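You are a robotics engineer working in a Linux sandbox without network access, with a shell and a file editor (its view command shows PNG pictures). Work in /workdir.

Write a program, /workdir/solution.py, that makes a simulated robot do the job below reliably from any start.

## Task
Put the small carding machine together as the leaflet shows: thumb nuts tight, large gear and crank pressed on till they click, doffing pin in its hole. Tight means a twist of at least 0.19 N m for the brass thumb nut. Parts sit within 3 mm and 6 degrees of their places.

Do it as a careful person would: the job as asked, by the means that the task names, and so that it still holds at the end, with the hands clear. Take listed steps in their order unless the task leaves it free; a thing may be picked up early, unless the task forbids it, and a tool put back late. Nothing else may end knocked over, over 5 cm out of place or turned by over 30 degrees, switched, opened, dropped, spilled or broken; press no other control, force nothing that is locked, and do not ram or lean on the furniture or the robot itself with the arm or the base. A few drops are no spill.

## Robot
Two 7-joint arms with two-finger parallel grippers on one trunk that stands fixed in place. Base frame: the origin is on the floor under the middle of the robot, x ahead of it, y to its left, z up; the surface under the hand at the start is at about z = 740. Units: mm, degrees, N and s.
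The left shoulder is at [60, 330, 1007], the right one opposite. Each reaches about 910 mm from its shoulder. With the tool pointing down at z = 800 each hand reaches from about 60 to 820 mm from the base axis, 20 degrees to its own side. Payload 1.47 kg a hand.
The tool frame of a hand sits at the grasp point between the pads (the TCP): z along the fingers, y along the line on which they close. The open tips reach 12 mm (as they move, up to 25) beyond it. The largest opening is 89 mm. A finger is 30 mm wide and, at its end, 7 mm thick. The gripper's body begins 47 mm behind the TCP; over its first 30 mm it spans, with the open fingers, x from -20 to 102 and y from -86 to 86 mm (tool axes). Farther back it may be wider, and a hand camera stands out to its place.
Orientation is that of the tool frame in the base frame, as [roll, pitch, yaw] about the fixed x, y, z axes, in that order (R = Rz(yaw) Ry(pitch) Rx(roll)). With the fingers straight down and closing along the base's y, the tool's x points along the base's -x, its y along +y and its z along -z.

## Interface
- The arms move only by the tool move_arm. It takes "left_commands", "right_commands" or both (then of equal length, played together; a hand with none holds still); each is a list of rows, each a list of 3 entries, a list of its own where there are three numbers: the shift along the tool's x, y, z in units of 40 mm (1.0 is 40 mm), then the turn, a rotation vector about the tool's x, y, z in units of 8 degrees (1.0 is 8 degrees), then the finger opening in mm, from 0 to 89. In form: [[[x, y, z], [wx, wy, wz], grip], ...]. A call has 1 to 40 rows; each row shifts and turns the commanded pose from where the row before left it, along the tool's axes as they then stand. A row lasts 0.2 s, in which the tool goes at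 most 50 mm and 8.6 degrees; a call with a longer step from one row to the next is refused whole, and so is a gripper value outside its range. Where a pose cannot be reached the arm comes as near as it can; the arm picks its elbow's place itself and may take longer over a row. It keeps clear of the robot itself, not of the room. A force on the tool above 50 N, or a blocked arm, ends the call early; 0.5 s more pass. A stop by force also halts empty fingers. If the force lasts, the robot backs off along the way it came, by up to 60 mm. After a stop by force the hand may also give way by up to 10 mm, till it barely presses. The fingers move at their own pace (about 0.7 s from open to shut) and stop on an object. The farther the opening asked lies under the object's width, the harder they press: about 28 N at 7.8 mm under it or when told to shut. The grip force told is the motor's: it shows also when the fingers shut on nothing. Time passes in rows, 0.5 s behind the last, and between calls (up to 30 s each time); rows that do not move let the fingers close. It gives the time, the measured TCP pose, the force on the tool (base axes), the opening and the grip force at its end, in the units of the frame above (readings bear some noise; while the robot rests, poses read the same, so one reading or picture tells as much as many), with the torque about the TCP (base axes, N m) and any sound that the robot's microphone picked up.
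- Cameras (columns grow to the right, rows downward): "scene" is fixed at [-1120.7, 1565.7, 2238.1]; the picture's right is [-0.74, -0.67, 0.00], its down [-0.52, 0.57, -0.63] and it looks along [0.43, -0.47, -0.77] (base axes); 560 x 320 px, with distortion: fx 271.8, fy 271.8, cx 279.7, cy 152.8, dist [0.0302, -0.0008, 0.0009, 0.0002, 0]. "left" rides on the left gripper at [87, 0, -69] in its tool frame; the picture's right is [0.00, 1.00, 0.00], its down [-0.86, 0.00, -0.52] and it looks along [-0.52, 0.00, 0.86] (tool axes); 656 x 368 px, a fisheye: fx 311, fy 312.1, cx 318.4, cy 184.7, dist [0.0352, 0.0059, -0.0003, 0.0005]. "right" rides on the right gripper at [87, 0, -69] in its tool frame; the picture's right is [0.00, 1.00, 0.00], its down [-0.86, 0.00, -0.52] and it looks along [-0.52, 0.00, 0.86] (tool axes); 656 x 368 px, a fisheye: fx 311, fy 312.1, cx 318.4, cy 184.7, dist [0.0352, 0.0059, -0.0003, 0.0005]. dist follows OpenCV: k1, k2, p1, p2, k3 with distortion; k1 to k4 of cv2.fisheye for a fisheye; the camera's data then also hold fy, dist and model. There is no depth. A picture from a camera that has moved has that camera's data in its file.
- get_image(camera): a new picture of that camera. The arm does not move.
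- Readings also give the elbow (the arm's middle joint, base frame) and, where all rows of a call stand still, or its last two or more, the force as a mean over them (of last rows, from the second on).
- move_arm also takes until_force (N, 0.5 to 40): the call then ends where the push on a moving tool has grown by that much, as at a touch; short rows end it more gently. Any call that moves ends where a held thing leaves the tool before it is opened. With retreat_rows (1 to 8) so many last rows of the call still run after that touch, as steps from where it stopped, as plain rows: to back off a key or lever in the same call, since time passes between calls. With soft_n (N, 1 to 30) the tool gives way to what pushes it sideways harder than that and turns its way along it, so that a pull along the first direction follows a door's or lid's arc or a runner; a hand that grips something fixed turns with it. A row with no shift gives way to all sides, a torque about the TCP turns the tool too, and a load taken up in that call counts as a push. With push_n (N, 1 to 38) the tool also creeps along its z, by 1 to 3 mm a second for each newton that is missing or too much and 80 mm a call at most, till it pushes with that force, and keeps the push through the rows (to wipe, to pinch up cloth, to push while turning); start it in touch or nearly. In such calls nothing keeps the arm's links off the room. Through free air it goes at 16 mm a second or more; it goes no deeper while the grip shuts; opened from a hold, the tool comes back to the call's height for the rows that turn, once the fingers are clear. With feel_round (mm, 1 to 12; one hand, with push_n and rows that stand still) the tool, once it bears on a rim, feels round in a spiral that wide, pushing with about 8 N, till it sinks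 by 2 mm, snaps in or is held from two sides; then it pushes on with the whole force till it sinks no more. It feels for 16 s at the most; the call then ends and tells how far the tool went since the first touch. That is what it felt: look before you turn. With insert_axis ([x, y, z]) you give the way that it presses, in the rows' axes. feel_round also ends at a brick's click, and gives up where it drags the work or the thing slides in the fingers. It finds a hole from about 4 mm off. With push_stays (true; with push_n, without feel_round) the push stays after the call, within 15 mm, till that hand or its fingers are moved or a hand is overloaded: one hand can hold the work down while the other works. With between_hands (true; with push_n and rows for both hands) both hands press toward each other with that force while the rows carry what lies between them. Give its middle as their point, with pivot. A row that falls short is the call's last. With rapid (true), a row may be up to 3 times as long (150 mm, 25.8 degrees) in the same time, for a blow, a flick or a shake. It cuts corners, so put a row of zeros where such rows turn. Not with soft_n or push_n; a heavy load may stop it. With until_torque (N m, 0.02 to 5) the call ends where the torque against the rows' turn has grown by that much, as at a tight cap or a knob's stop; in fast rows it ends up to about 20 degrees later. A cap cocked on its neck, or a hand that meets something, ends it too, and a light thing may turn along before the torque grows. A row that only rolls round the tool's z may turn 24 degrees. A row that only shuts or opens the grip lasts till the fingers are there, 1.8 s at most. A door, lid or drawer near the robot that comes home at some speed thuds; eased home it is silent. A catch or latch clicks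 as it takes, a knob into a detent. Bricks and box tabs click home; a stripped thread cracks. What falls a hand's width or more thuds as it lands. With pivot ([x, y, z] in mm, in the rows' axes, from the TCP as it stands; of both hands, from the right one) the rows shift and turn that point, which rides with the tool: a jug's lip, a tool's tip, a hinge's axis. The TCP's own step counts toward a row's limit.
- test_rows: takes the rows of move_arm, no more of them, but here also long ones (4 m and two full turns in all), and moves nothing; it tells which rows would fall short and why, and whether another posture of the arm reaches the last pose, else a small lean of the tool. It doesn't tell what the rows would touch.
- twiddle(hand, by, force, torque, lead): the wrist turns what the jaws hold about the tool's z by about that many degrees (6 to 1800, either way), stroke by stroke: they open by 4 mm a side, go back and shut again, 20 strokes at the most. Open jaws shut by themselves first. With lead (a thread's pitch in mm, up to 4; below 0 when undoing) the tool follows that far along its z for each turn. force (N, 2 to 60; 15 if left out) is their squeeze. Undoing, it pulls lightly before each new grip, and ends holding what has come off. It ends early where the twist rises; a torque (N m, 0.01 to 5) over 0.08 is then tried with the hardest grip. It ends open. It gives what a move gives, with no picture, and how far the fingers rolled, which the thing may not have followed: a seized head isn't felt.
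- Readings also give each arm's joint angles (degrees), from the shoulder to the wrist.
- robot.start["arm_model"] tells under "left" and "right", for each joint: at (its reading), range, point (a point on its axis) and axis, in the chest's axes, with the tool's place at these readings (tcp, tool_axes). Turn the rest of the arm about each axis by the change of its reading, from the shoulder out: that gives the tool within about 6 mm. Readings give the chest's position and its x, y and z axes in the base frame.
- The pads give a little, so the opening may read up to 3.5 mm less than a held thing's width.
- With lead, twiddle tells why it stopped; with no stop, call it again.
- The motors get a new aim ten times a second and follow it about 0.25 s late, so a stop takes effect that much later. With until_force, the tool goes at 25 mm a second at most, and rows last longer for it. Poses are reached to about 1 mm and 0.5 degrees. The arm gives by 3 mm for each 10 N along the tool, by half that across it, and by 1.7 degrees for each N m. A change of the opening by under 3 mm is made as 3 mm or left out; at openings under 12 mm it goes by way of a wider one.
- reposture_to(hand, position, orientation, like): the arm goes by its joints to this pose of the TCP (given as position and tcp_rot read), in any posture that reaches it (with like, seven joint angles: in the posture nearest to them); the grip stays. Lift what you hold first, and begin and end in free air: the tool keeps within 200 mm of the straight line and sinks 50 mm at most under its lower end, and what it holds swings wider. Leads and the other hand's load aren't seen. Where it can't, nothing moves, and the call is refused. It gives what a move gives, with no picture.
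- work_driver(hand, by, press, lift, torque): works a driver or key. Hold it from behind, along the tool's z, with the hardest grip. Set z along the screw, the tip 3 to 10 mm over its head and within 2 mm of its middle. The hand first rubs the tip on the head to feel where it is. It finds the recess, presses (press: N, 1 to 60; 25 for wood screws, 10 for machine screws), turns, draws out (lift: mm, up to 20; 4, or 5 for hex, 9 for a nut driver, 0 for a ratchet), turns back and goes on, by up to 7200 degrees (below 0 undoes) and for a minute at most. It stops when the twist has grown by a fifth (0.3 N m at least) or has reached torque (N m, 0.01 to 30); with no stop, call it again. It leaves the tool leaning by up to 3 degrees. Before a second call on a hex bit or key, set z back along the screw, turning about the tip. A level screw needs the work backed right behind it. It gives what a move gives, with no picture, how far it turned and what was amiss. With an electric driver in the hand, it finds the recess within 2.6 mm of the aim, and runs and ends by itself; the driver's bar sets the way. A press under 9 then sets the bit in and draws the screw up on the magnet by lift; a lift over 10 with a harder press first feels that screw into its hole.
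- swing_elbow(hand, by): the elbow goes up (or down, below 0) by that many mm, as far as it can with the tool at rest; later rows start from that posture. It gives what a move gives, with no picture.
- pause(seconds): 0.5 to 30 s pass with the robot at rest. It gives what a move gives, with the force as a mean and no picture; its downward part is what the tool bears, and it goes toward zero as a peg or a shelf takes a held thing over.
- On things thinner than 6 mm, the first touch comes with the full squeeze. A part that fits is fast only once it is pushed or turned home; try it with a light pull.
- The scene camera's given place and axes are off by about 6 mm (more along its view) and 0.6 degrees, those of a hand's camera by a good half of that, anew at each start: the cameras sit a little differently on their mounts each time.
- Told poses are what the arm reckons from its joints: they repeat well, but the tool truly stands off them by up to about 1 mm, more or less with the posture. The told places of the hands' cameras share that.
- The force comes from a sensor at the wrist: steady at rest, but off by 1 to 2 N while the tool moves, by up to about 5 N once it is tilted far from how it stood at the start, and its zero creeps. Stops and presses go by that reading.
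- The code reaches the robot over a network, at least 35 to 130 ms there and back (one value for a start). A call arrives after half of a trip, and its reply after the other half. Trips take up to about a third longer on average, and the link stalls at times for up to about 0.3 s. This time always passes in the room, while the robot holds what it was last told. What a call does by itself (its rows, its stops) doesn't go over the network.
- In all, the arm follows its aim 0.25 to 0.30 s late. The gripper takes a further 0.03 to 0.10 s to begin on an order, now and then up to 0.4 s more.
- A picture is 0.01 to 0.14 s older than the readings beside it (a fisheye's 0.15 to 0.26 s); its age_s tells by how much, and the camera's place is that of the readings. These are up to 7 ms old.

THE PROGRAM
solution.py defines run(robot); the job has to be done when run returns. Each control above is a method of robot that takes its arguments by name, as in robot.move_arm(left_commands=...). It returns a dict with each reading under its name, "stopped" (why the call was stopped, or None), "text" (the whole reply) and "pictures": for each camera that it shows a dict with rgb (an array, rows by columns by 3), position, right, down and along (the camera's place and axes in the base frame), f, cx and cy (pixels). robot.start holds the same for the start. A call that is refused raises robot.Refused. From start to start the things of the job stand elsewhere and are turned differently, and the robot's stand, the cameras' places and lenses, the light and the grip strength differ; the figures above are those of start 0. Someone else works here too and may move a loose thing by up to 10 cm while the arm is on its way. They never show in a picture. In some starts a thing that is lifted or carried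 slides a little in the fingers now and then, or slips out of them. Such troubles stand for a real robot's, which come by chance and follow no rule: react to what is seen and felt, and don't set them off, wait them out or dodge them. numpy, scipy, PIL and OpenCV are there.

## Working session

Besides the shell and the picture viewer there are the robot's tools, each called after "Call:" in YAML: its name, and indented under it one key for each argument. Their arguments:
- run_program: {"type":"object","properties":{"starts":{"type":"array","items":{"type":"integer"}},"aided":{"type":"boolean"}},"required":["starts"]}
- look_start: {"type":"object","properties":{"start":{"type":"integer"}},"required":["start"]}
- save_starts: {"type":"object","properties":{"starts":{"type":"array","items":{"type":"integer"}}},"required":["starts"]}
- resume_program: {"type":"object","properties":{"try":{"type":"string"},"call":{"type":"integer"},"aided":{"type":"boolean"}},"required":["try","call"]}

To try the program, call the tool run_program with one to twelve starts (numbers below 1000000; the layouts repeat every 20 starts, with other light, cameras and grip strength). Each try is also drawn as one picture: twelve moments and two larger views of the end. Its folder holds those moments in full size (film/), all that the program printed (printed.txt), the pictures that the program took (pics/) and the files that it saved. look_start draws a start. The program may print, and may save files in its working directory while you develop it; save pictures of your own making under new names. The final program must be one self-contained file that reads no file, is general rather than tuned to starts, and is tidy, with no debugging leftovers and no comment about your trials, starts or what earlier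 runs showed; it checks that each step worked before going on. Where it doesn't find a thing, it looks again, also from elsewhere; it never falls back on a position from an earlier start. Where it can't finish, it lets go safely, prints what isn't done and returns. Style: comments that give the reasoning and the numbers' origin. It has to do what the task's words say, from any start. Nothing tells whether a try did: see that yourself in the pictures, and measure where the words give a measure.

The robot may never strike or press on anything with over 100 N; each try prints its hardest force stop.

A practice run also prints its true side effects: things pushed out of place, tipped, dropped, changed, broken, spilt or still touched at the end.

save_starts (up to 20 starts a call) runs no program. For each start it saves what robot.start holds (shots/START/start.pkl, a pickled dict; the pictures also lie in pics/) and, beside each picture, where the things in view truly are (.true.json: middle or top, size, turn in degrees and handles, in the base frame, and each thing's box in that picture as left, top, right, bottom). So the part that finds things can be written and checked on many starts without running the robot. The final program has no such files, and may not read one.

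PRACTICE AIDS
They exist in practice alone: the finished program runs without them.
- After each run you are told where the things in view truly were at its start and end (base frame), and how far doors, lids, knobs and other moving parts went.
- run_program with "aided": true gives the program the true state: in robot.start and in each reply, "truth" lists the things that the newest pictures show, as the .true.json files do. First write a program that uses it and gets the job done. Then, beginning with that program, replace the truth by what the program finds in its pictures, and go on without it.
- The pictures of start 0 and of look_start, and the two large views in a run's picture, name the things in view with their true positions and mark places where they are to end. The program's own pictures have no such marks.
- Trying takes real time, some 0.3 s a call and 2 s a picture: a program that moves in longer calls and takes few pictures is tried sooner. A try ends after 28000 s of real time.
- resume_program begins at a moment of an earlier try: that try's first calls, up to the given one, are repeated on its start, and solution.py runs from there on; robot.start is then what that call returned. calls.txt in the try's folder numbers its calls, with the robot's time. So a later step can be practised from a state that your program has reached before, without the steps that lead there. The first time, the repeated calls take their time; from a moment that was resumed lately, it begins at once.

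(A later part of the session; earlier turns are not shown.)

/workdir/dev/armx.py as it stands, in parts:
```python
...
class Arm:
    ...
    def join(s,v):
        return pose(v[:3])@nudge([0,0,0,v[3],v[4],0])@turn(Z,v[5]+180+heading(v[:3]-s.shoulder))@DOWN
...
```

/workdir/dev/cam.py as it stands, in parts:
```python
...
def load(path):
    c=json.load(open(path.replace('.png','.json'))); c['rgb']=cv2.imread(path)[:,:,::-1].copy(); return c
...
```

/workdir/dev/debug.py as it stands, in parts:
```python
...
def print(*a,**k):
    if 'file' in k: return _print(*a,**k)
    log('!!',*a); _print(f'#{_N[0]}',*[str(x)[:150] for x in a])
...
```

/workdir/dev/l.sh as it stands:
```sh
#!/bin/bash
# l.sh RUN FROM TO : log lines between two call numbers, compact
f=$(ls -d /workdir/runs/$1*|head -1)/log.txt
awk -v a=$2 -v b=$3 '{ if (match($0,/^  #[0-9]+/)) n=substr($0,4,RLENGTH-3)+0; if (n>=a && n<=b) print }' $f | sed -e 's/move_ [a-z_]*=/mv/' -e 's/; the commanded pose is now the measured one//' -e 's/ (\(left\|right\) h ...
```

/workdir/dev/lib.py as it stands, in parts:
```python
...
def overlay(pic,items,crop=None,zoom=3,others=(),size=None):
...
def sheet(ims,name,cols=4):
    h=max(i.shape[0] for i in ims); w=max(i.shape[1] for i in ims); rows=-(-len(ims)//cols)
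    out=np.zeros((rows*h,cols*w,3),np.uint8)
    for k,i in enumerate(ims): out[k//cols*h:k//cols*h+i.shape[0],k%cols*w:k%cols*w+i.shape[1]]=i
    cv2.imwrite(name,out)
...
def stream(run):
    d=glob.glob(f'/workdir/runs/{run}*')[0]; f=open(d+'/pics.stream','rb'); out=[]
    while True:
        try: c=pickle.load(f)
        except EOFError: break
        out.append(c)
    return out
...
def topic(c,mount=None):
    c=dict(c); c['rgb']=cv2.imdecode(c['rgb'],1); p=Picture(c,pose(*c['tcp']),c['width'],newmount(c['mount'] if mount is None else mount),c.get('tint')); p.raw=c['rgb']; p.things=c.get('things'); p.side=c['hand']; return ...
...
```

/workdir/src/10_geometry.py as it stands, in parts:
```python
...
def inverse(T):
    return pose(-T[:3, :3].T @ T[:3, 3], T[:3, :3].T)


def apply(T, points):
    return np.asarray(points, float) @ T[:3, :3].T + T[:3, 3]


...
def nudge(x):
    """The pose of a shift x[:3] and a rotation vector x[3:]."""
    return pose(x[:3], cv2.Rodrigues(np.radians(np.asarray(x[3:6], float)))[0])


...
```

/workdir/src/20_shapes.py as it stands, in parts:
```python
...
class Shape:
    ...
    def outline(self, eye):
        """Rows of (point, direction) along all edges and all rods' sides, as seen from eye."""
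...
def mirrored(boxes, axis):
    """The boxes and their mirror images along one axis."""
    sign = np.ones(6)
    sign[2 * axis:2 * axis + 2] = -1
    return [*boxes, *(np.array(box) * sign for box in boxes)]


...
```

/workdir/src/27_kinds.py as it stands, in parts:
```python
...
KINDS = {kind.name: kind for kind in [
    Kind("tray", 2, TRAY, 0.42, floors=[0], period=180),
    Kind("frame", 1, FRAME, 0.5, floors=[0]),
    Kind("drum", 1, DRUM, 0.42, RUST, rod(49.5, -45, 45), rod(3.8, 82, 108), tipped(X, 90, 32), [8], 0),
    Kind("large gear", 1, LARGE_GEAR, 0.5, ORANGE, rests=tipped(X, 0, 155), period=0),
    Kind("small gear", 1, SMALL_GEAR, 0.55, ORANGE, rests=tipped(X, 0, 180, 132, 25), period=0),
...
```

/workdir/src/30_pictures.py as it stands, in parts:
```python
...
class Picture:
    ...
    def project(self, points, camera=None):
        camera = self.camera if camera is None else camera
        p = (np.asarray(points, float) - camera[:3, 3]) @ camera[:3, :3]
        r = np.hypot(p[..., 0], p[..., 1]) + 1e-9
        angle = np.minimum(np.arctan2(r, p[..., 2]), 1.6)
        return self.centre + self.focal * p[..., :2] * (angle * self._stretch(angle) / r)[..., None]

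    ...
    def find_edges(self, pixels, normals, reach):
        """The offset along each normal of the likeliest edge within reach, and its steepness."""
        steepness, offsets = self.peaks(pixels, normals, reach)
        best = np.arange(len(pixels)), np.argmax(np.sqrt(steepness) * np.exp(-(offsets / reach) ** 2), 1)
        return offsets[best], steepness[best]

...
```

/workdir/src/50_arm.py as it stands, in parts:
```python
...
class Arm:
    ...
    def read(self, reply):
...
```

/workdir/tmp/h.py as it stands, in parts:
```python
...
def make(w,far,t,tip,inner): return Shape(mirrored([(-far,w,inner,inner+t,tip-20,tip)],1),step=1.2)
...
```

```bash
cd /workdir && W=250 dev/l.sh 021_start80 471 570
```

```text
confirm nut [0.1,-0.1,-0.5,-0.1,-0.1,-0] w 0.54
confirm nut [1.5,0.1,0,1.3,-5.1,-0] w 0.56
== STEP 14 small gear call 471 real 2196 cpu 69
  #472 t1460 l mv15 [299.9,380.1,1249.9] [-180,0,-0.1] F [0.5,-0.9,0.3] w 40.2 0.1 q [17,-34,-14,97,-9,116,1]
  #473 t1465 r mv21 [489.3,63.1,950.1] [-180,0.1,-42.7] F [-0.9,-0.3,0.4] w 13.3 0.1 q [26,24,20,90,-8,68,90]
  #475 t1470 r mv23 [489.4,63,950.6] [179.8,-0.1,127.2] F [-0.6,-0.8,1.2] w 13.3 0 q [7,29,45,90,-21,70,-71]
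  #476 t1471 r swing by=150 [489.6,63.1,950.5] [-180,-0.2,127.6] F [-0.6,-0.6,1.3] w 13.3 0.1 q [15,26,35,90,-15,69,-75] right hand out of reach,approached as far as the arm can: row 1
frame right True <[489.5,62.1,740] hx-0.3 z[0,-0,1]> by [0.1,-1,-0,0,-0,-0.2] w 0.63
  #478 t1476 r mv15 [429.1,-432.9,842.7] [-179.9,0.1,19.5] F [-0.2,-0.4,1.3] w 13.3 0 q [-21,-4,6,145,1,40,-36]
  #480 t1478 r mv10 [430.7,-433.4,842.8] [-179.9,0.2,-50.4] F [-0.6,-0.4,1.3] w 13.3 0 q [-24,-4,8,144,1,40,34]
refit small gear True <[430.9,-432.5,745.6] hx-0 z[-0,-0,1]> by [0.3,0.5,-0.3,-0.6,0.2,-0] w 0.53 [0.58,0.48]
  #482 t1482 r mv12 [441.8,-425.9,826.4] [179.5,10.2,29.8] F [-1.1,-0.3,1.4] w 33.1 0.1 q [-20,4,9,137,-10,47,-33]
refit small gear True <[431.1,-432.5,746.1] hx-0.1 z[-0,-0,1]> by [0.2,-0,0.4,0,0,-0] w 0.54 [0.58,0.47,0.54]
  #484 t1484 r mv3 [437.4,-428.8,803.4] [179.9,9.9,29.8] F [-0.7,-0.3,1.2] w 33.1 0.1 q [-21,7,9,138,-11,43,-33]
  #485 t1486 r mv7 until_f=5 [434,-431.1,781.8] [179.9,9.9,29.8] F [-1,-0.7,1.2] w 33.1 0 q [-21,9,8,139,-13,40,-32]
  #486 t1487 r mv2 [434,-431.1,781.9] [179.9,9.9,29.8] F [-1.1,-0.6,1.7] w 21.1 28 q [-21,9,8,139,-13,40,-32]
  #487 t1489 r mv6 [433.9,-430.8,816.7] [179.9,9.9,29.8] F [-0.7,-0.6,1.1] w 21.1 27.7 q [-21,4,8,138,-10,45,-34]
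fetched small gear right final True tilt 9.9 goal <[549.2,-13.2,818] hx-0.3 z[-0.004,-1,-0]>
  #488 t1496 l mv31 [550,161.7,826.7] [179.8,0,-90.3] F [0.5,-0.9,0.3] w 49.9 0 q [36,21,-18,116,9,45,-78]
  #489 t1497 l mv2 [549.7,160.7,828.9] [-179.8,0,-90.3] F [0.7,-0.8,0.2] w 49.9 0 q [36,20,-18,116,9,44,-77]
  #490 t1500 l mv15 until_f=3 [549.8,148.1,829.3] [-179.7,0,-90.3] F [0.6,0.1,0.2] w 49.9 0 q [37,21,-17,115,8,45,-76] STOP 12: touch
  #491 t1503 r mv13 [551,-107,819.4] [-92.7,-14.9,9.9] F [1.4,2.8,1] w 21.1 28 q [-27,55,30,102,61,76,-71]
hold small gear [0.03,-0.04,-0.16] [-0,-0.09,0] agree [0.47,0.49] frame 0.45
  #493 t1505 r mv5 [552.4,-87.7,818.8] [-92.8,-14.8,10.4] F [1.4,2.8,1.2] w 21.1 28.5 q [-25,55,30,101,62,75,-70]
     rel [0.3,-38.9,-0.1,-0.1,-0.1,0.4]
  #494 t1510 r mv22 until_f=4 [552.1,-48.1,818.6] [-92.8,-14.8,10] F [0.9,1.1,1.1] w 21.1 28.2 q [-22,56,32,101,65,71,-71]
     rel [0,0.7,-0.3,-0.1,-0.1,-0]
  #495 t1511 r mv2 [551.8,-47.7,818.4] [-92.3,-14.9,9.9] F [1.6,2.8,1.1] w 27.3 0 q [-22,56,33,101,65,71,-71]
  #496 t1512 r mv5 [558.9,-91.6,819.8] [-92.3,-14.9,9.9] F [1.9,2.9,0.6] w 27.3 0.1 q [-26,56,30,100,62,75,-70]
  #497 t1514 l mv4 [550.3,163,829.2] [-179.7,0,-90.2] F [0.7,-0.9,0.3] w 49.9 0.1 q [35,20,-18,116,8,44,-77]
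  #498 t1518 l mv16 [300.9,378.6,1250.3] [-179.8,0,-0.2] F [0.7,-0.7,0.3] w 49.9 0.1 q [17,-34,-14,97,-8,116,1]
  #499 t1523 r mv22 [490.8,62.8,949.9] [179.6,0,-42.7] F [-0.8,-0.4,1] w 27.3 0.1 q [35,23,9,90,-4,68,88]
  #501 t1528 r mv23 [488.5,61.1,949.8] [179.8,0.1,127.2] F [-0.5,0.4,1.1] w 27.3 0 q [15,25,34,91,-15,68,-75]
  #502 t1529 r swing by=150 [488.2,61.8,950.2] [179.9,0,127.2] F [-0.9,-0.1,1.2] w 27.3 0 q [27,23,19,91,-8,67,-80] right hand out of reach,approached as far as the arm can: row 1
frame right True <[488.4,63,740] hx-0.3 z[0,-0,1]> by [-1.2,0.9,0,0,-0,-0] w 0.6
  #504 t1532 r mv9 [548.7,-21.2,922.2] [-179.8,0,67.4] F [-0.7,-0.4,1.2] w 27.3 0.1 q [28,23,5,94,-2,63,-34]
  #506 t1534 r mv10 [547.9,-21.3,921.8] [-180,0.1,-2.7] F [-1.1,-0.3,0.9] w 27.3 0 q [36,23,-4,94,2,63,34]
confirm small gear [-0,-0.2,-0.6,-0.3,-0,-0.1] w 0.57
confirm small gear [0,-0.2,-1,-0.2,0,-0.2] w 0.59
== STEP 15 large gear call 507 real 2280 cpu 73
  #508 t1537 r mv9 [375.4,-315.9,869.4] [-179.9,-0.2,-32.2] F [-0.4,-0.6,1.1] w 27.3 0.1 q [20,-23,-18,156,-10,46,42]
  #510 t1540 r mv10 [375.6,-316.2,869.4] [-180,0,37.8] F [-0.8,0.1,1.2] w 27.3 0.1 q [31,-25,-30,156,-16,48,-23]
refit large gear True <[376.2,-315.3,746.3] hx-0 z[-0,-0,1]> by [0.9,0.1,0.2,-0.1,-0.3,-0] w 0.64 [0.56,0.7]
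  #512 t1542 r mv6 [387,-315.1,827.4] [-179.9,10.4,-0.4] F [-0.5,0.1,1.5] w 37.1 0.1 q [30,-6,-28,147,-3,49,5]
refit large gear True <[376.3,-315.5,746.4] hx-0 z[-0,-0,1]> by [0.1,-0.1,0.2,-0,-0,-0] w 0.62 [0.57,0.66,0.57]
  #514 t1543 r mv3 [382.6,-315.7,805.1] [-180,9.6,0.2] F [-0.6,-0.5,1.2] w 37.1 0.1 q [30,-4,-28,150,-2,43,4]
  #515 t1545 r mv7 until_f=5 [379.5,-315.5,782.7] [-179.9,10.2,-0.3] F [-0.4,0,1] w 37.1 0 q [30,0,-27,151,1,39,2]
  #516 t1547 r mv2 [379.4,-315.5,782.8] [-179.9,10.2,-0.3] F [-0.5,-0.5,1.1] w 25.7 28.5 q [30,0,-27,151,1,40,2]
  #517 t1548 r mv6 [379.8,-315.8,817.8] [-179.9,10.2,-0.3] F [-0.5,-0.2,-0.1] w 25.7 27.6 q [29,-6,-27,149,-3,47,5]
fetched large gear right final True tilt 10.2 goal <[469,-11.9,818] hx-0.3 z[-0.005,-1,-0]>
  #518 t1556 l mv31 [469.5,161.7,828.7] [179.5,-0.2,-89.9] F [0.4,-0.8,0.4] w 49.9 0 q [41,8,-19,133,4,40,-71]
  #519 t1558 l mv15 until_f=3 [469.8,148.6,828.8] [-180,-0.2,-90] F [0.4,-0.2,0.4] w 49.9 0.4 q [42,8,-18,132,4,40,-69] STOP 12: touch
  #520 t1563 r mv19 [471.7,-90.6,818.3] [-92.7,-14.8,10.1] F [1.8,2.9,-0.4] w 25.7 27.2 q [18,43,-20,118,88,103,-86]
hold large gear [0.32,0.07,-0.36] [0.05,0,-0.01] agree [0.49,0.6] frame 0.55
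  #522 t1564 r mv5 [472,-72.1,819.4] [-92.7,-14.8,10.1] F [1.9,2.8,-0.2] w 25.7 27.9 q [19,43,-19,118,90,101,-85]
     rel [0.6,-24.2,0.6,0,-0,0]
  #523 t1566 r mv14 until_f=4 [471.8,-67.1,818.7] [-92.7,-14.8,10.1] F [1.9,2.2,0.2] w 25.7 28.2 q [21,43,-20,118,91,102,-85] STOP 5: touch
     rel [0.3,-19.2,-0.1,0,-0,0]
  #524 t1570 r mv3 push_n=20 feel_ro=3 [474,-49.4,818.6] [-92.6,-14.4,9.9] F [1.7,0.8,1.4] w 25.4 28.3 q [22,43,-18,118,92,100,-84] the right tool went since the first touch: [2.1,17.7,-0.3] STOP 3: it sank and bears again,or is held from two sides
     rel [2.6,-1.5,-0.2,0,0.4,-0.1]
  #525 t1571 r mv2 [474.5,-48.9,819] [-92.6,-14.4,9.9] F [1.8,2.8,1.2] w 31.6 0.1 q [22,43,-18,118,92,100,-84]
  #526 t1573 r mv5 [481.1,-92.8,820.6] [-92.6,-14.4,9.9] F [1.6,2.9,1.5] w 31.6 0.1 q [17,44,-20,116,88,103,-84]
  #527 t1574 r mv2 [481.1,-92.8,820.6] [-92.6,-14.4,9.9] F [1.6,2.9,1.4] w 0 22.5 q [17,44,-20,116,88,103,-84]
  #528 t1576 r mv6 [458.9,-75.9,815.6] [-92.6,-14.4,9.9] F [1.6,3.1,1.2] w 0 22.8 q [19,42,-19,121,89,101,-86]
  #529 t1578 r mv10 until_f=4 [459.2,-67.5,815.2] [-92.5,-14.4,9.9] F [1.7,1.8,1.6] w 0 22.7 q [21,42,-20,120,90,101,-86] STOP 7: touch
  #530 t1580 r mv8 push_n=38 [461.5,-57.8,814.9] [-92.4,-15,7.7] F [-1.3,-36.1,12.3] w 0 22 q [21,42,-18,122,93,99,-87] heard: snap
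  #531 t1582 r mv5 [454.8,-77,813.8] [-92.6,-14.4,9.9] F [1.7,2.8,1.1] w 0 22.7 q [19,42,-19,121,89,101,-87]
!! Trying again,as the right arm did not get through: out of reach.
  #532 t1584 l mv2 [470.3,156.3,828.6] [-180,0.2,-89.3] F [0.8,-1,0.2] w 56.2 0.1 q [41,8,-18,133,4,40,-69]
  #533 t1585 l mv10 until_f=10 [469.3,156.1,829.9] [179.6,0.1,-89.4] F [0.6,-0.7,0.1] w 56.2 0 q [41,8,-18,132,4,40,-69] STOP 3: touch
  #534 t1586 r mv2 [454.7,-76.9,813.7] [-92.6,-14.4,9.9] F [1.9,2.9,1] w 12.1 0.1 q [19,42,-19,121,89,101,-87]
  #535 t1588 r mv11 until_f=10 [462,-121.4,815.6] [-92.6,-14.4,9.9] F [1.9,2.9,1.2] w 12.1 0.1 q [15,43,-21,119,84,104,-87]
  #536 t1592 l mv16 [299.1,380.9,1249.4] [179.8,0.1,-0.2] F [0.7,-0.9,0.3] w 56.2 0 q [15,-34,-13,97,-8,116,0]
  #537 t1598 r mv23 [488.5,63.7,950.8] [-179.8,0,-42.6] F [-0.5,-0.4,1.1] w 12.1 0 q [71,26,-35,90,16,69,75]
  #538 t1599 r swing by=150 [488.4,62.7,949.9] [-179.9,0.1,-42.6] F [-0.6,-0.2,1.1] w 12.1 0.1 q [59,23,-20,91,8,67,80] right hand out of reach,approached as far as the arm can: row 1
  #540 t1604 r mv23 [488.1,63,949.7] [-179.9,0.2,127.6] F [-0.6,-0.1,0.5] w 12.1 0.1 q [37,22,7,90,-3,67,-83]
frame right True <[490.6,70.1,740] hx0.5 z[-0,-0,1]> by [2.2,7.1,0,0,-0,0.8] w 0.6
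  #542 t1607 r mv8 [469.6,-26.1,974.6] [-179.9,-0.1,71.6] F [-0.6,-0.6,1.1] w 12.1 0 q [36,7,0,107,0,66,-35]
  #544 t1610 r mv10 [469.3,-25.6,974.5] [-180,-0.1,1.6] F [-0.7,-0.3,0.7] w 12.1 0 q [39,7,-2,107,0,66,35]
refit large gear True <[472.3,-4.4,819.5] hx0.2 z[0.003,-1,-0]> by [3.3,7.5,1.5,-0,0,0.4] w 0.57 [0.54,0.54]
!! Trying again,as no way was found to grip the large gear.
  #546 t1612 r mv7 [489.4,70.4,949.6] [179.8,-0.3,-41.7] F [-0.5,-0.2,1.1] w 12.1 0.1 q [49,24,-7,89,3,68,83]
  #548 t1618 r mv23 [490.8,70,949.7] [179.8,-0.1,127.5] F [-0.4,0.1,0.9] w 12.1 0 q [28,24,18,89,-8,68,-80]
frame right True <[489.4,70.1,740] hx0.8 z[-0,-0,1]> by [-1.2,-0,-0,-0,-0,0.2] w 0.66
  #550 t1620 r mv8 [472.4,-19.2,976.2] [-179.9,-0.2,72.1] F [-0.5,-0.4,1.3] w 12.1 0 q [26,9,12,105,-2,66,-34]
  #552 t1623 r mv10 [473,-17.5,976.2] [179.8,0.1,2.3] F [-0.5,-0.4,0.8] w 12.1 0 q [30,9,8,104,-1,67,36]
refit large gear True <[471.5,-4.2,818.7] hx0.4 z[0.006,-1,-0]> by [-0.8,0.1,-0.8,-0,0,0.2] w 0.64 [0.51,0.57]
!! Trying again,as no way was found to grip the large gear.
  #554 t1625 r mv7 [489,69.6,949.8] [179.9,0.2,-41.9] F [-0.5,-0.4,0.9] w 12.1 0 q [41,23,2,89,-1,68,85]
  #556 t1631 r mv23 [489.3,70.6,950.5] [179.7,0,127.7] F [-0.4,-0.7,1.1] w 12.1 0.1 q [21,25,27,89,-12,68,-77]
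frame right True <[489.8,69.9,740] hx0.7 z[-0,-0,1]> by [0.4,-0.2,-0,0,-0,-0.1] w 0.67
  #558 t1633 r mv8 [471.7,-18.8,974.6] [-179.9,0,72.2] F [-0.7,-0.3,1.3] w 12.1 0.1 q [18,9,20,105,-3,66,-33]
  #560 t1636 r mv10 [470.9,-18.1,975.5] [-179.8,0.1,2.2] F [-0.6,-0.5,0.9] w 12.1 0 q [23,9,15,105,-2,66,37]
refit large gear True <[471.2,-4.7,817.5] hx0.1 z[0.001,-1,-0]> by [-0.3,-0.4,-1.2,-0,0,-0.3] w 0.65 [0.54,0.67]
!! STOPPED at step 15 no way was found to grip the large gear
```

```bash
cd /workdir && grep -n -B7 -A26 'held thing left the tool; the commanded pose is now t$' runs/021_start94/log.txt | grep -v image | sed -e 's/ M \[[^]]*\]//' -e 's/ q \[.*\] ely [-0-9]*//' | cut -c1-210 | head -70
```

```text
(no output)
```

```bash
cd /workdir && grep -n -B6 -A14 'Trying again,as the right arm did not get through: stopped' runs/021_start83/log.txt | grep -v image | sed -e 's/ M \[[^]]*\]//' -e 's/ q \[.*\] ely [-0-9]*//' | cut -c1-210 | head -40; for r in 80 83; do grep -B12 -A14 'is not where it was' runs/021_start$r/log.txt | grep -E '^refit|^!!'; done
```

```text
349-  #251 t471 r move_ right_c=3 [439.6,-222.6,804.2] [-165.1,1.1,-3.0] F [0.0,-1.2,-0.2] w 19.2 0.1
350-  #252 t473 r move_ right_c=7 until_f=5 [437.8,-216.0,782.4] [-165.1,1.1,-3.0] F [0.2,-0.9,0.1] w 19.2 0.1
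351-  #253 t474 r move_ right_c=2 [437.8,-216.0,782.4] [-165.1,1.1,-3.5] F [0.7,-0.7,0.2] w 7.7 28.2
352-  #254 t476 r move_ right_c=6 [437.5,-217.2,817.6] [-164.9,1.1,-3.2] F [0.2,-0.3,-1.5] w 7.7 28.0
353-fetched roller right final True tilt 15.14 goal <[425.1,60.3,818.0] hx4.9 z[0.085,-0.996,-0.0]>
354-  #255 t480 r move_ right_c=22 [438.0,-40.9,917.1] [-165.0,0.2,89.3] F [-0.1,-0.9,-0.3] w 0.0 21.2 STOP 17 (right hand): the held thing left the tool; the commanded pose is now the measured one
355:!! Trying again,as the right arm did not get through: stopped in row 17 (right hand): the held thing left the tool; the commanded pose is now the measured one.
356-  #256 t481 r move_ right_c=2 [437.9,-41.0,917.1] [-165.0,0.2,89.3] F [-0.1,-0.9,-0.1] w 12.2 0.1
357-  #257 t484 r move_ right_c=11 until_f=10 [449.9,-41.2,960.9] [-165.0,0.2,89.3] F [-0.2,-0.8,-0.1] w 12.2 0.0
358-  #258 t487 r move_ right_c=11 [434.7,37.2,950.1] [-179.9,-0.1,144.3] F [0.0,-0.7,0.0] w 12.2 0.0
360-  #260 t490 r move_ right_c=14 [435.7,37.0,950.2] [179.8,-0.1,44.4] F [0.2,-1.0,-0.1] w 12.2 0.1
362-  #262 t494 r move_ right_c=14 [435.7,36.6,949.8] [179.9,0.0,-55.9] F [-0.1,-0.8,-0.1] w 12.2 0.0
364-refit roller True <[474.7,-42.7,763.9] hx-92.7 z[-0.998,0.048,-0.042]> by [39.6,-86.4,6.0,2.0,-1.8,-92.7] w 0.47 [0.34,0.33,0.46]
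365-  #264 t497 r move_ right_c=4 [443.2,62.7,950.2] [179.8,0.0,-39.3] F [0.0,-0.7,-0.4] w 12.2 0.1
367-  #266 t503 r move_ right_c=23 [443.4,61.8,950.3] [179.8,-0.4,130.7] F [0.0,-0.9,-0.1] w 12.2 0.0
368-  #267 t503 r swing by=150 [443.4,61.8,950.4] [179.7,-0.4,130.6] F [-0.1,-0.8,-0.2] w 12.2 0.1 right hand out of reach,approached as far as the arm can: row 1
refit block True <[415.6,260.6,744.9] hx91.1 z[-0.0,-0.0,1.0]> by [-0.7,0.1,0.0,-0.4,1.4,0.6] w 0.5 [0.43,0.52]
refit block False <[415.6,260.6,744.9] hx91.1 z[-0.0,-0.0,1.0]> by [0.0,0.0,0.0,0.0,0.0,0.0] w 0.5 [0.43,0.52,0.04]
!! Trying again,as the block is not where it was.
refit block False <[415.6,260.6,744.9] hx91.1 z[-0.0,-0.0,1.0]> by [0.0,0.0,0.0,0.0,0.0,0.0] w 0.5 [0.03,0.03]
refit pan True <[541.3,244.8,746.1] hx-90.0 z[0.0,-0.0,1.0]> by [-0.0,0.6,-0.2,0.2,-0.2,-0.2] w 0.64 [0.62,0.63]
refit pan True <[541.2,244.8,746.1] hx-90.0 z[0.0,-0.0,1.0]> by [-0.0,0.0,0.1,0.0,-0.0,-0.0] w 0.46 [0.61,0.64,0.1]
!! Trying again,as the pan is not where it was.
refit pan False <[541.2,244.8,746.1] hx-90.0 z[0.0,-0.0,1.0]> by [0.0,0.0,0.0,0.0,0.0,0.0] w 0.46 [0.14,0.13]
```

```bash
cd /workdir && grep -n 'Trying again' runs/021_start94/log.txt | cut -c1-80; n=$(grep -n 'Trying again' runs/021_start94/log.txt | head -1 | cut -d: -f1); sed -n "$((n-5)),$((n+62))p" runs/021_start94/log.txt | grep -v image | sed -e 's/ M \[[^]]*\]//' -e 's/ q \[.*\] ely [-0-9]*//' | cut -c1-170 | grep -v swing
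```

```text
354:!! Trying again,as the left arm did not get through: stopped in row 6 (left 
384:!! Trying again,as the left arm did not get through: stopped in row 4 (left 
693:!! Trying again,as the right arm did not get through: out of reach.
709:!! Trying again,as no way was found to grip the large gear.
720:!! Trying again,as no way was found to grip the large gear.
refit rail True <[511.8,419.5,752.4] hx-0.0 z[-0.0,0.0,1.0]> by [-0.0,0.1,0.3,-0.0,-0.0,0.0] w 0.55 [0.44,0.59,0.62]
  #249 t494 l move_ left_co=3 [484.5,419.0,805.1] [179.9,0.0,-0.1] F [-0.3,0.1,0.6] w 30.0 0.1
  #250 t496 l move_ left_co=7 until_f=5 [485.1,419.9,783.8] [179.9,0.0,-0.1] F [-0.8,0.2,0.4] w 30.0 0.1
  #251 t497 l move_ left_co=2 [486.2,420.0,784.0] [179.9,0.0,-0.1] F [-0.4,0.1,0.7] w 18.1 27.9
  #252 t498 l move_ left_co=6 [486.1,419.9,818.4] [179.9,0.0,-0.1] F [-0.3,-0.1,0.1] w 0.0 22.6 STOP 6 (left hand): the held thing left the tool; the commanded pose is no
!! Trying again,as the left arm did not get through: stopped in row 6 (left hand): the held thing left the tool; the commanded pose is now the measured one.
  #253 t500 l move_ left_co=2 [486.2,419.9,818.8] [179.9,0.0,-0.1] F [-0.3,0.0,0.3] w 12.0 0.0
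  #254 t502 l move_ left_co=11 until_f=10 [485.6,419.5,863.8] [179.9,-0.1,-0.1] F [-0.8,-0.1,0.2] w 12.0 0.0
  #255 t506 l move_ left_co=13 [513.4,420.1,949.8] [180.0,-0.1,-88.8] F [-0.6,-0.2,0.1] w 12.0 0.1
  #257 t509 l move_ left_co=14 [513.3,420.0,949.6] [-180.0,0.0,11.5] F [-0.6,-0.2,0.0] w 12.0 0.0
  #259 t513 l move_ left_co=14 [513.2,420.2,949.6] [179.9,0.0,110.9] F [-0.4,-0.2,0.3] w 12.0 0.1
refit rail True <[511.7,419.9,751.8] hx-0.1 z[0.0,-0.0,1.0]> by [-1.1,0.0,11.8,0.0,0.0,-0.1] w 0.67 [0.57,0.8,0.65]
  #261 t516 l move_ left_co=10 [485.6,53.1,949.9] [-179.7,0.2,52.1] F [-0.5,-0.3,0.2] w 12.0 0.1
  #263 t521 l move_ left_co=23 [486.2,54.3,950.2] [-179.9,0.0,-117.9] F [-0.5,-0.3,0.1] w 12.0 0.1
frame left True <[485.6,53.7,740.0] hx-0.2 z[-0.0,-0.0,1.0]> by [0.3,-0.2,-0.0,0.0,0.0,-0.1] w 0.64
  #266 t526 l move_ left_co=13 [512.2,420.3,874.0] [-179.8,0.1,-23.8] F [-0.9,-0.3,0.3] w 12.0 0.1
  #268 t529 l move_ left_co=10 [511.3,419.2,872.7] [179.7,0.0,46.1] F [-0.6,-0.3,0.5] w 12.0 0.1
refit rail True <[512.3,420.1,754.0] hx-0.1 z[-0.01,0.02,1.0]> by [0.6,0.3,2.2,-1.2,-0.6,0.1] w 0.56 [0.47,0.62]
  #270 t531 l move_ left_co=7 [484.9,421.7,829.8] [178.8,-0.7,0.2] F [-0.3,-0.2,0.3] w 30.0 0.0
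refit rail True <[512.3,420.1,753.9] hx-0.0 z[-0.009,0.012,1.0]> by [0.0,-0.0,-0.0,0.5,0.1,0.0] w 0.54 [0.45,0.61,0.52]
  #272 t532 l move_ left_co=3 [484.2,420.8,806.6] [179.4,-0.4,-0.3] F [-0.3,-0.3,0.4] w 30.0 0.1
  #273 t534 l move_ left_co=7 until_f=5 [485.8,420.4,784.2] [179.4,-0.3,0.2] F [-0.5,-0.3,0.6] w 30.0 0.0
  #274 t536 l move_ left_co=2 [485.8,420.4,784.3] [179.4,-0.4,0.2] F [-0.5,-0.3,0.6] w 18.1 27.9
  #275 t537 l move_ left_co=6 [485.0,420.3,819.9] [179.4,-0.4,0.2] F [-0.6,-0.5,-0.3] w 18.1 27.8
fetched rail left final True tilt 0.72 goal <[505.9,-7.4,835.3] hx-0.2 z[-0.0,-0.0,1.0]>
  #276 t539 l move_ left_co=19 [484.5,420.2,931.1] [179.5,-0.6,0.2] F [-0.5,-0.8,0.4] w 0.0 22.5 STOP 4 (left hand): the held thing left the tool; the commanded pose is n
!! Trying again,as the left arm did not get through: stopped in row 4 (left hand): the held thing left the tool; the commanded pose is now the measured one.
  #277 t540 l move_ left_co=2 [484.4,420.3,931.1] [179.4,-0.5,0.2] F [-0.4,-0.4,0.2] w 12.0 0.1
  #278 t543 l move_ left_co=10 until_f=10 [483.9,420.9,975.7] [179.4,-0.4,0.2] F [-0.5,0.0,-0.2] w 12.0 0.1
  #279 t546 l move_ left_co=13 [510.8,420.1,950.2] [-180.0,-0.1,-88.6] F [-0.8,-0.3,0.2] w 12.0 0.0
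  #281 t550 l move_ left_co=14 [511.0,420.1,950.3] [-179.7,-0.1,11.3] F [-0.6,-0.5,0.1] w 12.0 0.1
  #283 t553 l move_ left_co=14 [510.9,420.4,950.4] [179.9,0.1,111.1] F [-0.6,-0.4,0.2] w 12.0 0.0
refit rail True <[507.0,418.9,751.9] hx1.3 z[0.0,-0.0,1.0]> by [-4.1,-1.2,11.9,0.0,0.0,1.3] w 0.66 [0.55,0.77,0.63]
  #285 t557 l move_ left_co=10 [485.7,53.1,950.2] [-179.9,-0.1,52.0] F [-0.7,0.3,0.3] w 12.0 0.0
  #288 t563 l move_ left_co=23 [485.8,53.6,949.8] [180.0,-0.1,-118.0] F [-0.6,0.1,0.2] w 12.0 0.1
frame left True <[485.4,53.8,740.0] hx-0.1 z[-0.0,-0.0,1.0]> by [-0.2,0.1,-0.0,0.0,0.0,0.1] w 0.6
  #291 t568 l move_ left_co=13 [507.3,418.8,872.5] [179.9,0.0,-23.9] F [-0.7,-0.3,0.1] w 12.0 0.1
  #293 t571 l move_ left_co=10 [507.8,418.1,873.8] [179.9,0.0,46.2] F [-0.6,-0.4,0.0] w 12.0 0.1
refit rail True <[506.9,418.8,752.0] hx1.2 z[-0.0,-0.0,1.0]> by [-0.1,-0.0,0.1,-0.0,-0.0,-0.1] w 0.54 [0.47,0.58]
  #295 t573 l move_ left_co=7 [479.1,417.8,827.9] [179.9,0.2,1.3] F [-0.6,-0.2,0.3] w 30.0 0.1
refit rail True <[506.8,418.8,752.1] hx1.2 z[-0.0,0.0,1.0]> by [-0.1,0.0,0.1,-0.0,0.0,0.0] w 0.55 [0.47,0.58,0.57]
  #297 t574 l move_ left_co=3 [480.5,418.7,804.8] [179.9,0.1,1.4] F [-0.7,-0.2,0.3] w 30.0 0.0
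  #298 t576 l move_ left_co=7 until_f=5 [479.6,418.4,783.0] [-179.7,-0.4,0.9] F [-0.6,-0.4,0.4] w 30.0 0.0
  #299 t578 l move_ left_co=2 [479.6,418.3,783.1] [-179.7,-0.3,0.9] F [-0.8,-0.4,0.5] w 18.1 28.2
  #300 t580 l move_ left_co=6 [479.5,418.2,818.6] [-179.7,-0.4,0.9] F [-0.7,-0.2,-0.2] w 18.1 28.1
fetched rail left final True tilt 0.5 goal <[505.9,-7.3,835.3] hx-0.1 z[-0.0,-0.0,1.0]>
  #301 t584 l move_ left_co=19 [479.5,-7.1,901.1] [179.7,0.1,0.0] F [-0.6,-0.1,-0.2] w 18.1 27.6
```

```bash
cd /workdir && cat > tmp/hd.py <<'EOF'
exec(open('/workdir/dev/lib.py').read())
H=[]
for r in sys.argv[1:] or ['021_start80','021_start83','021_start94']:
    S=stream(r)
    for k,c in enumerate(S):
        if c['held'] is not None: H.append((r,k,c))
pickle.dump(H,open('tmp/holds.pkl','wb'))
ims=[]
for r,k,c in H:
    n,T,_=c['things'][c['held']]
    if n in('nut','block') and len([1 for m in ims if m[0]==n])<4 and (k%2 or n=='nut'):
        p=topic(c); p.rgb=p.raw; ims.append((n,overlay(p,[(KINDS[n].shape,T)],size=330)))
sheet([m[1] for m in ims],'tmp/a.png',4)
EOF
python3 tmp/hd.py
```

```text
(no output)
```

View /workdir/tmp/a.png

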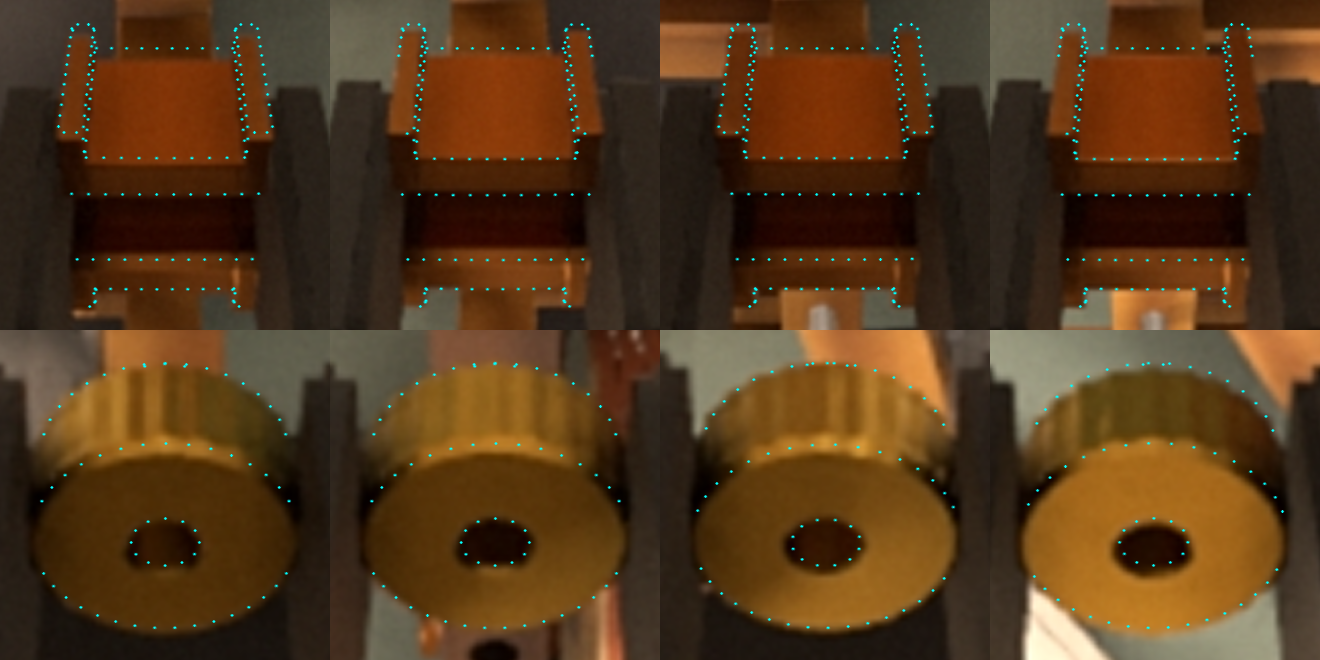

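```bash
cd /workdir && cat > tmp/df.py <<'EOF'
exec(open('/workdir/dev/lib.py').read())
H=pickle.load(open('tmp/holds.pkl','rb'))
def dimfit2(make,dims,sets,sig,dsig=1.0):
    names=list(dims); d0=np.array([dims[n] for n in names],float); nd=len(names); x=np.zeros(nd+6*len(sets))
    prior=np.r_[np.full(nd,dsig),np.tile(sig,len(sets))]; mk=lambda v: make(**dict(zip(names,v)))
    for reach in (4,4,3,3,2,2,2,1.5,1.5):
        sh=mk(d0+x[:nd]); shs=[mk(d0+x[:nd]+1e-4*np.eye(nd)[k]) for k in range(nd)]; Hs=np.diag(1/prior**2); g=-x/prior**2; res=[]
        for i,(T0,pics) in enumerate(sets):
            for p in pics:
                o=nd+6*i; T=T0@nudge(x[o:o+6]); rows,P,uv,n=p.outline(sh,T)
                if not len(P): continue
                off,st=p.find_edges(uv,n,reach); J=np.zeros((len(P),len(x))); e=apply(inverse(T),p.eye); f=lambda q:((q-uv)*n).sum(1)/1e-4
                for k in range(nd):
                    E=shs[k].outline(e)
                    if len(E)==len(sh.outline(e)): J[:,k]=f(p.project(apply(T,E[rows,:3])))
                for k in range(6): J[:,o+k]=f(p.project(apply(T0@nudge(x[o:o+6]+1e-4*np.eye(6)[k]),P)))
                w=np.minimum(st/12,1)**2/(1+(off/(reach/3))**2)/2**2
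                Hs+=J.T@(J*w[:,None]); g+=J.T@(w*off); res.append(off[st>10])
        x+=np.linalg.solve(Hs,g)
    sd=np.sqrt(np.diag(np.linalg.inv(Hs)))
    print(' '.join(f'{n}={v:.2f}'+('?' if s>0.2 else '') for n,v,s in zip(names,d0+x[:nd],sd)),'| med',np.round(np.median(abs(np.concatenate(res))),2))
    print('mean pose change',x[nd:].reshape(-1,6).mean(0),'sd',x[nd:].reshape(-1,6).std(0))
    return mk(d0+x[:nd]),[T0@nudge(x[nd+6*i:nd+6*i+6]) for i,(T0,_) in enumerate(sets)]
def sets(name): return [(c['things'][c['held']][1],[topic(c)]) for r,k,c in H if c['things'][c['held']][0]==name]
if __name__=='__main__':
    N=sets('nut'); sh,Ts=dimfit2(lambda R,r,z0,z1,top,h: Shape(rods=[(0,0,R,z0,z1),(0,0,r,z0,top),(0,0,7.2,0,z0)],holes=[(0,0,h,top)],step=1),dict(R=13,r=12,z0=7,z1=17.2,top=18,h=3.3),N,[.3,.3,.3,.3,.3,.01])
    ims=[]
    for (T0,P),T in list(zip(N,Ts))[:4]: P[0].rgb=P[0].raw; ims.append(overlay(P[0],[(sh,T)],size=330))
    B=sets('block'); sh,Ts=dimfit2(lambda a,w,f,g,top,fl,fy: Shape([(-a,a,-w,w,0,fl)]+mirrored(mirrored([(g,a,0,w,fl,top),(a,f,fy,w,0,top)],1),0),step=1),dict(a=12,w=12.4,f=15.9,g=6,top=22,fl=9.3,fy=9.5),B,[.3,.15,.3,.3,.3,.3])
    for (T0,P),T in list(zip(B,Ts))[1::3]: P[0].rgb=P[0].raw; ims.append(overlay(P[0],[(sh,T)],size=330))
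    sheet(ims,'tmp/a.png',4)
EOF
python3 tmp/df.py
```

```text
R=13.12 r=12.10 z0=7.82 z1=17.73 top=18.74 h=3.60 | med 0.24
mean pose change [-0.05  0.05  0.03 -0.02 -0.   -0.  ] sd [0.15 0.13 0.2  0.06 0.04 0.  ]
a=11.72 w=12.40 f=15.79 g=6.71 top=22.25 fl=8.61 fy=9.42 | med 0.42
mean pose change [-0.11  0.02  0.09 -0.   -0.01  0.02] sd [0.15 0.04 0.17 0.04 0.09 0.04]
```

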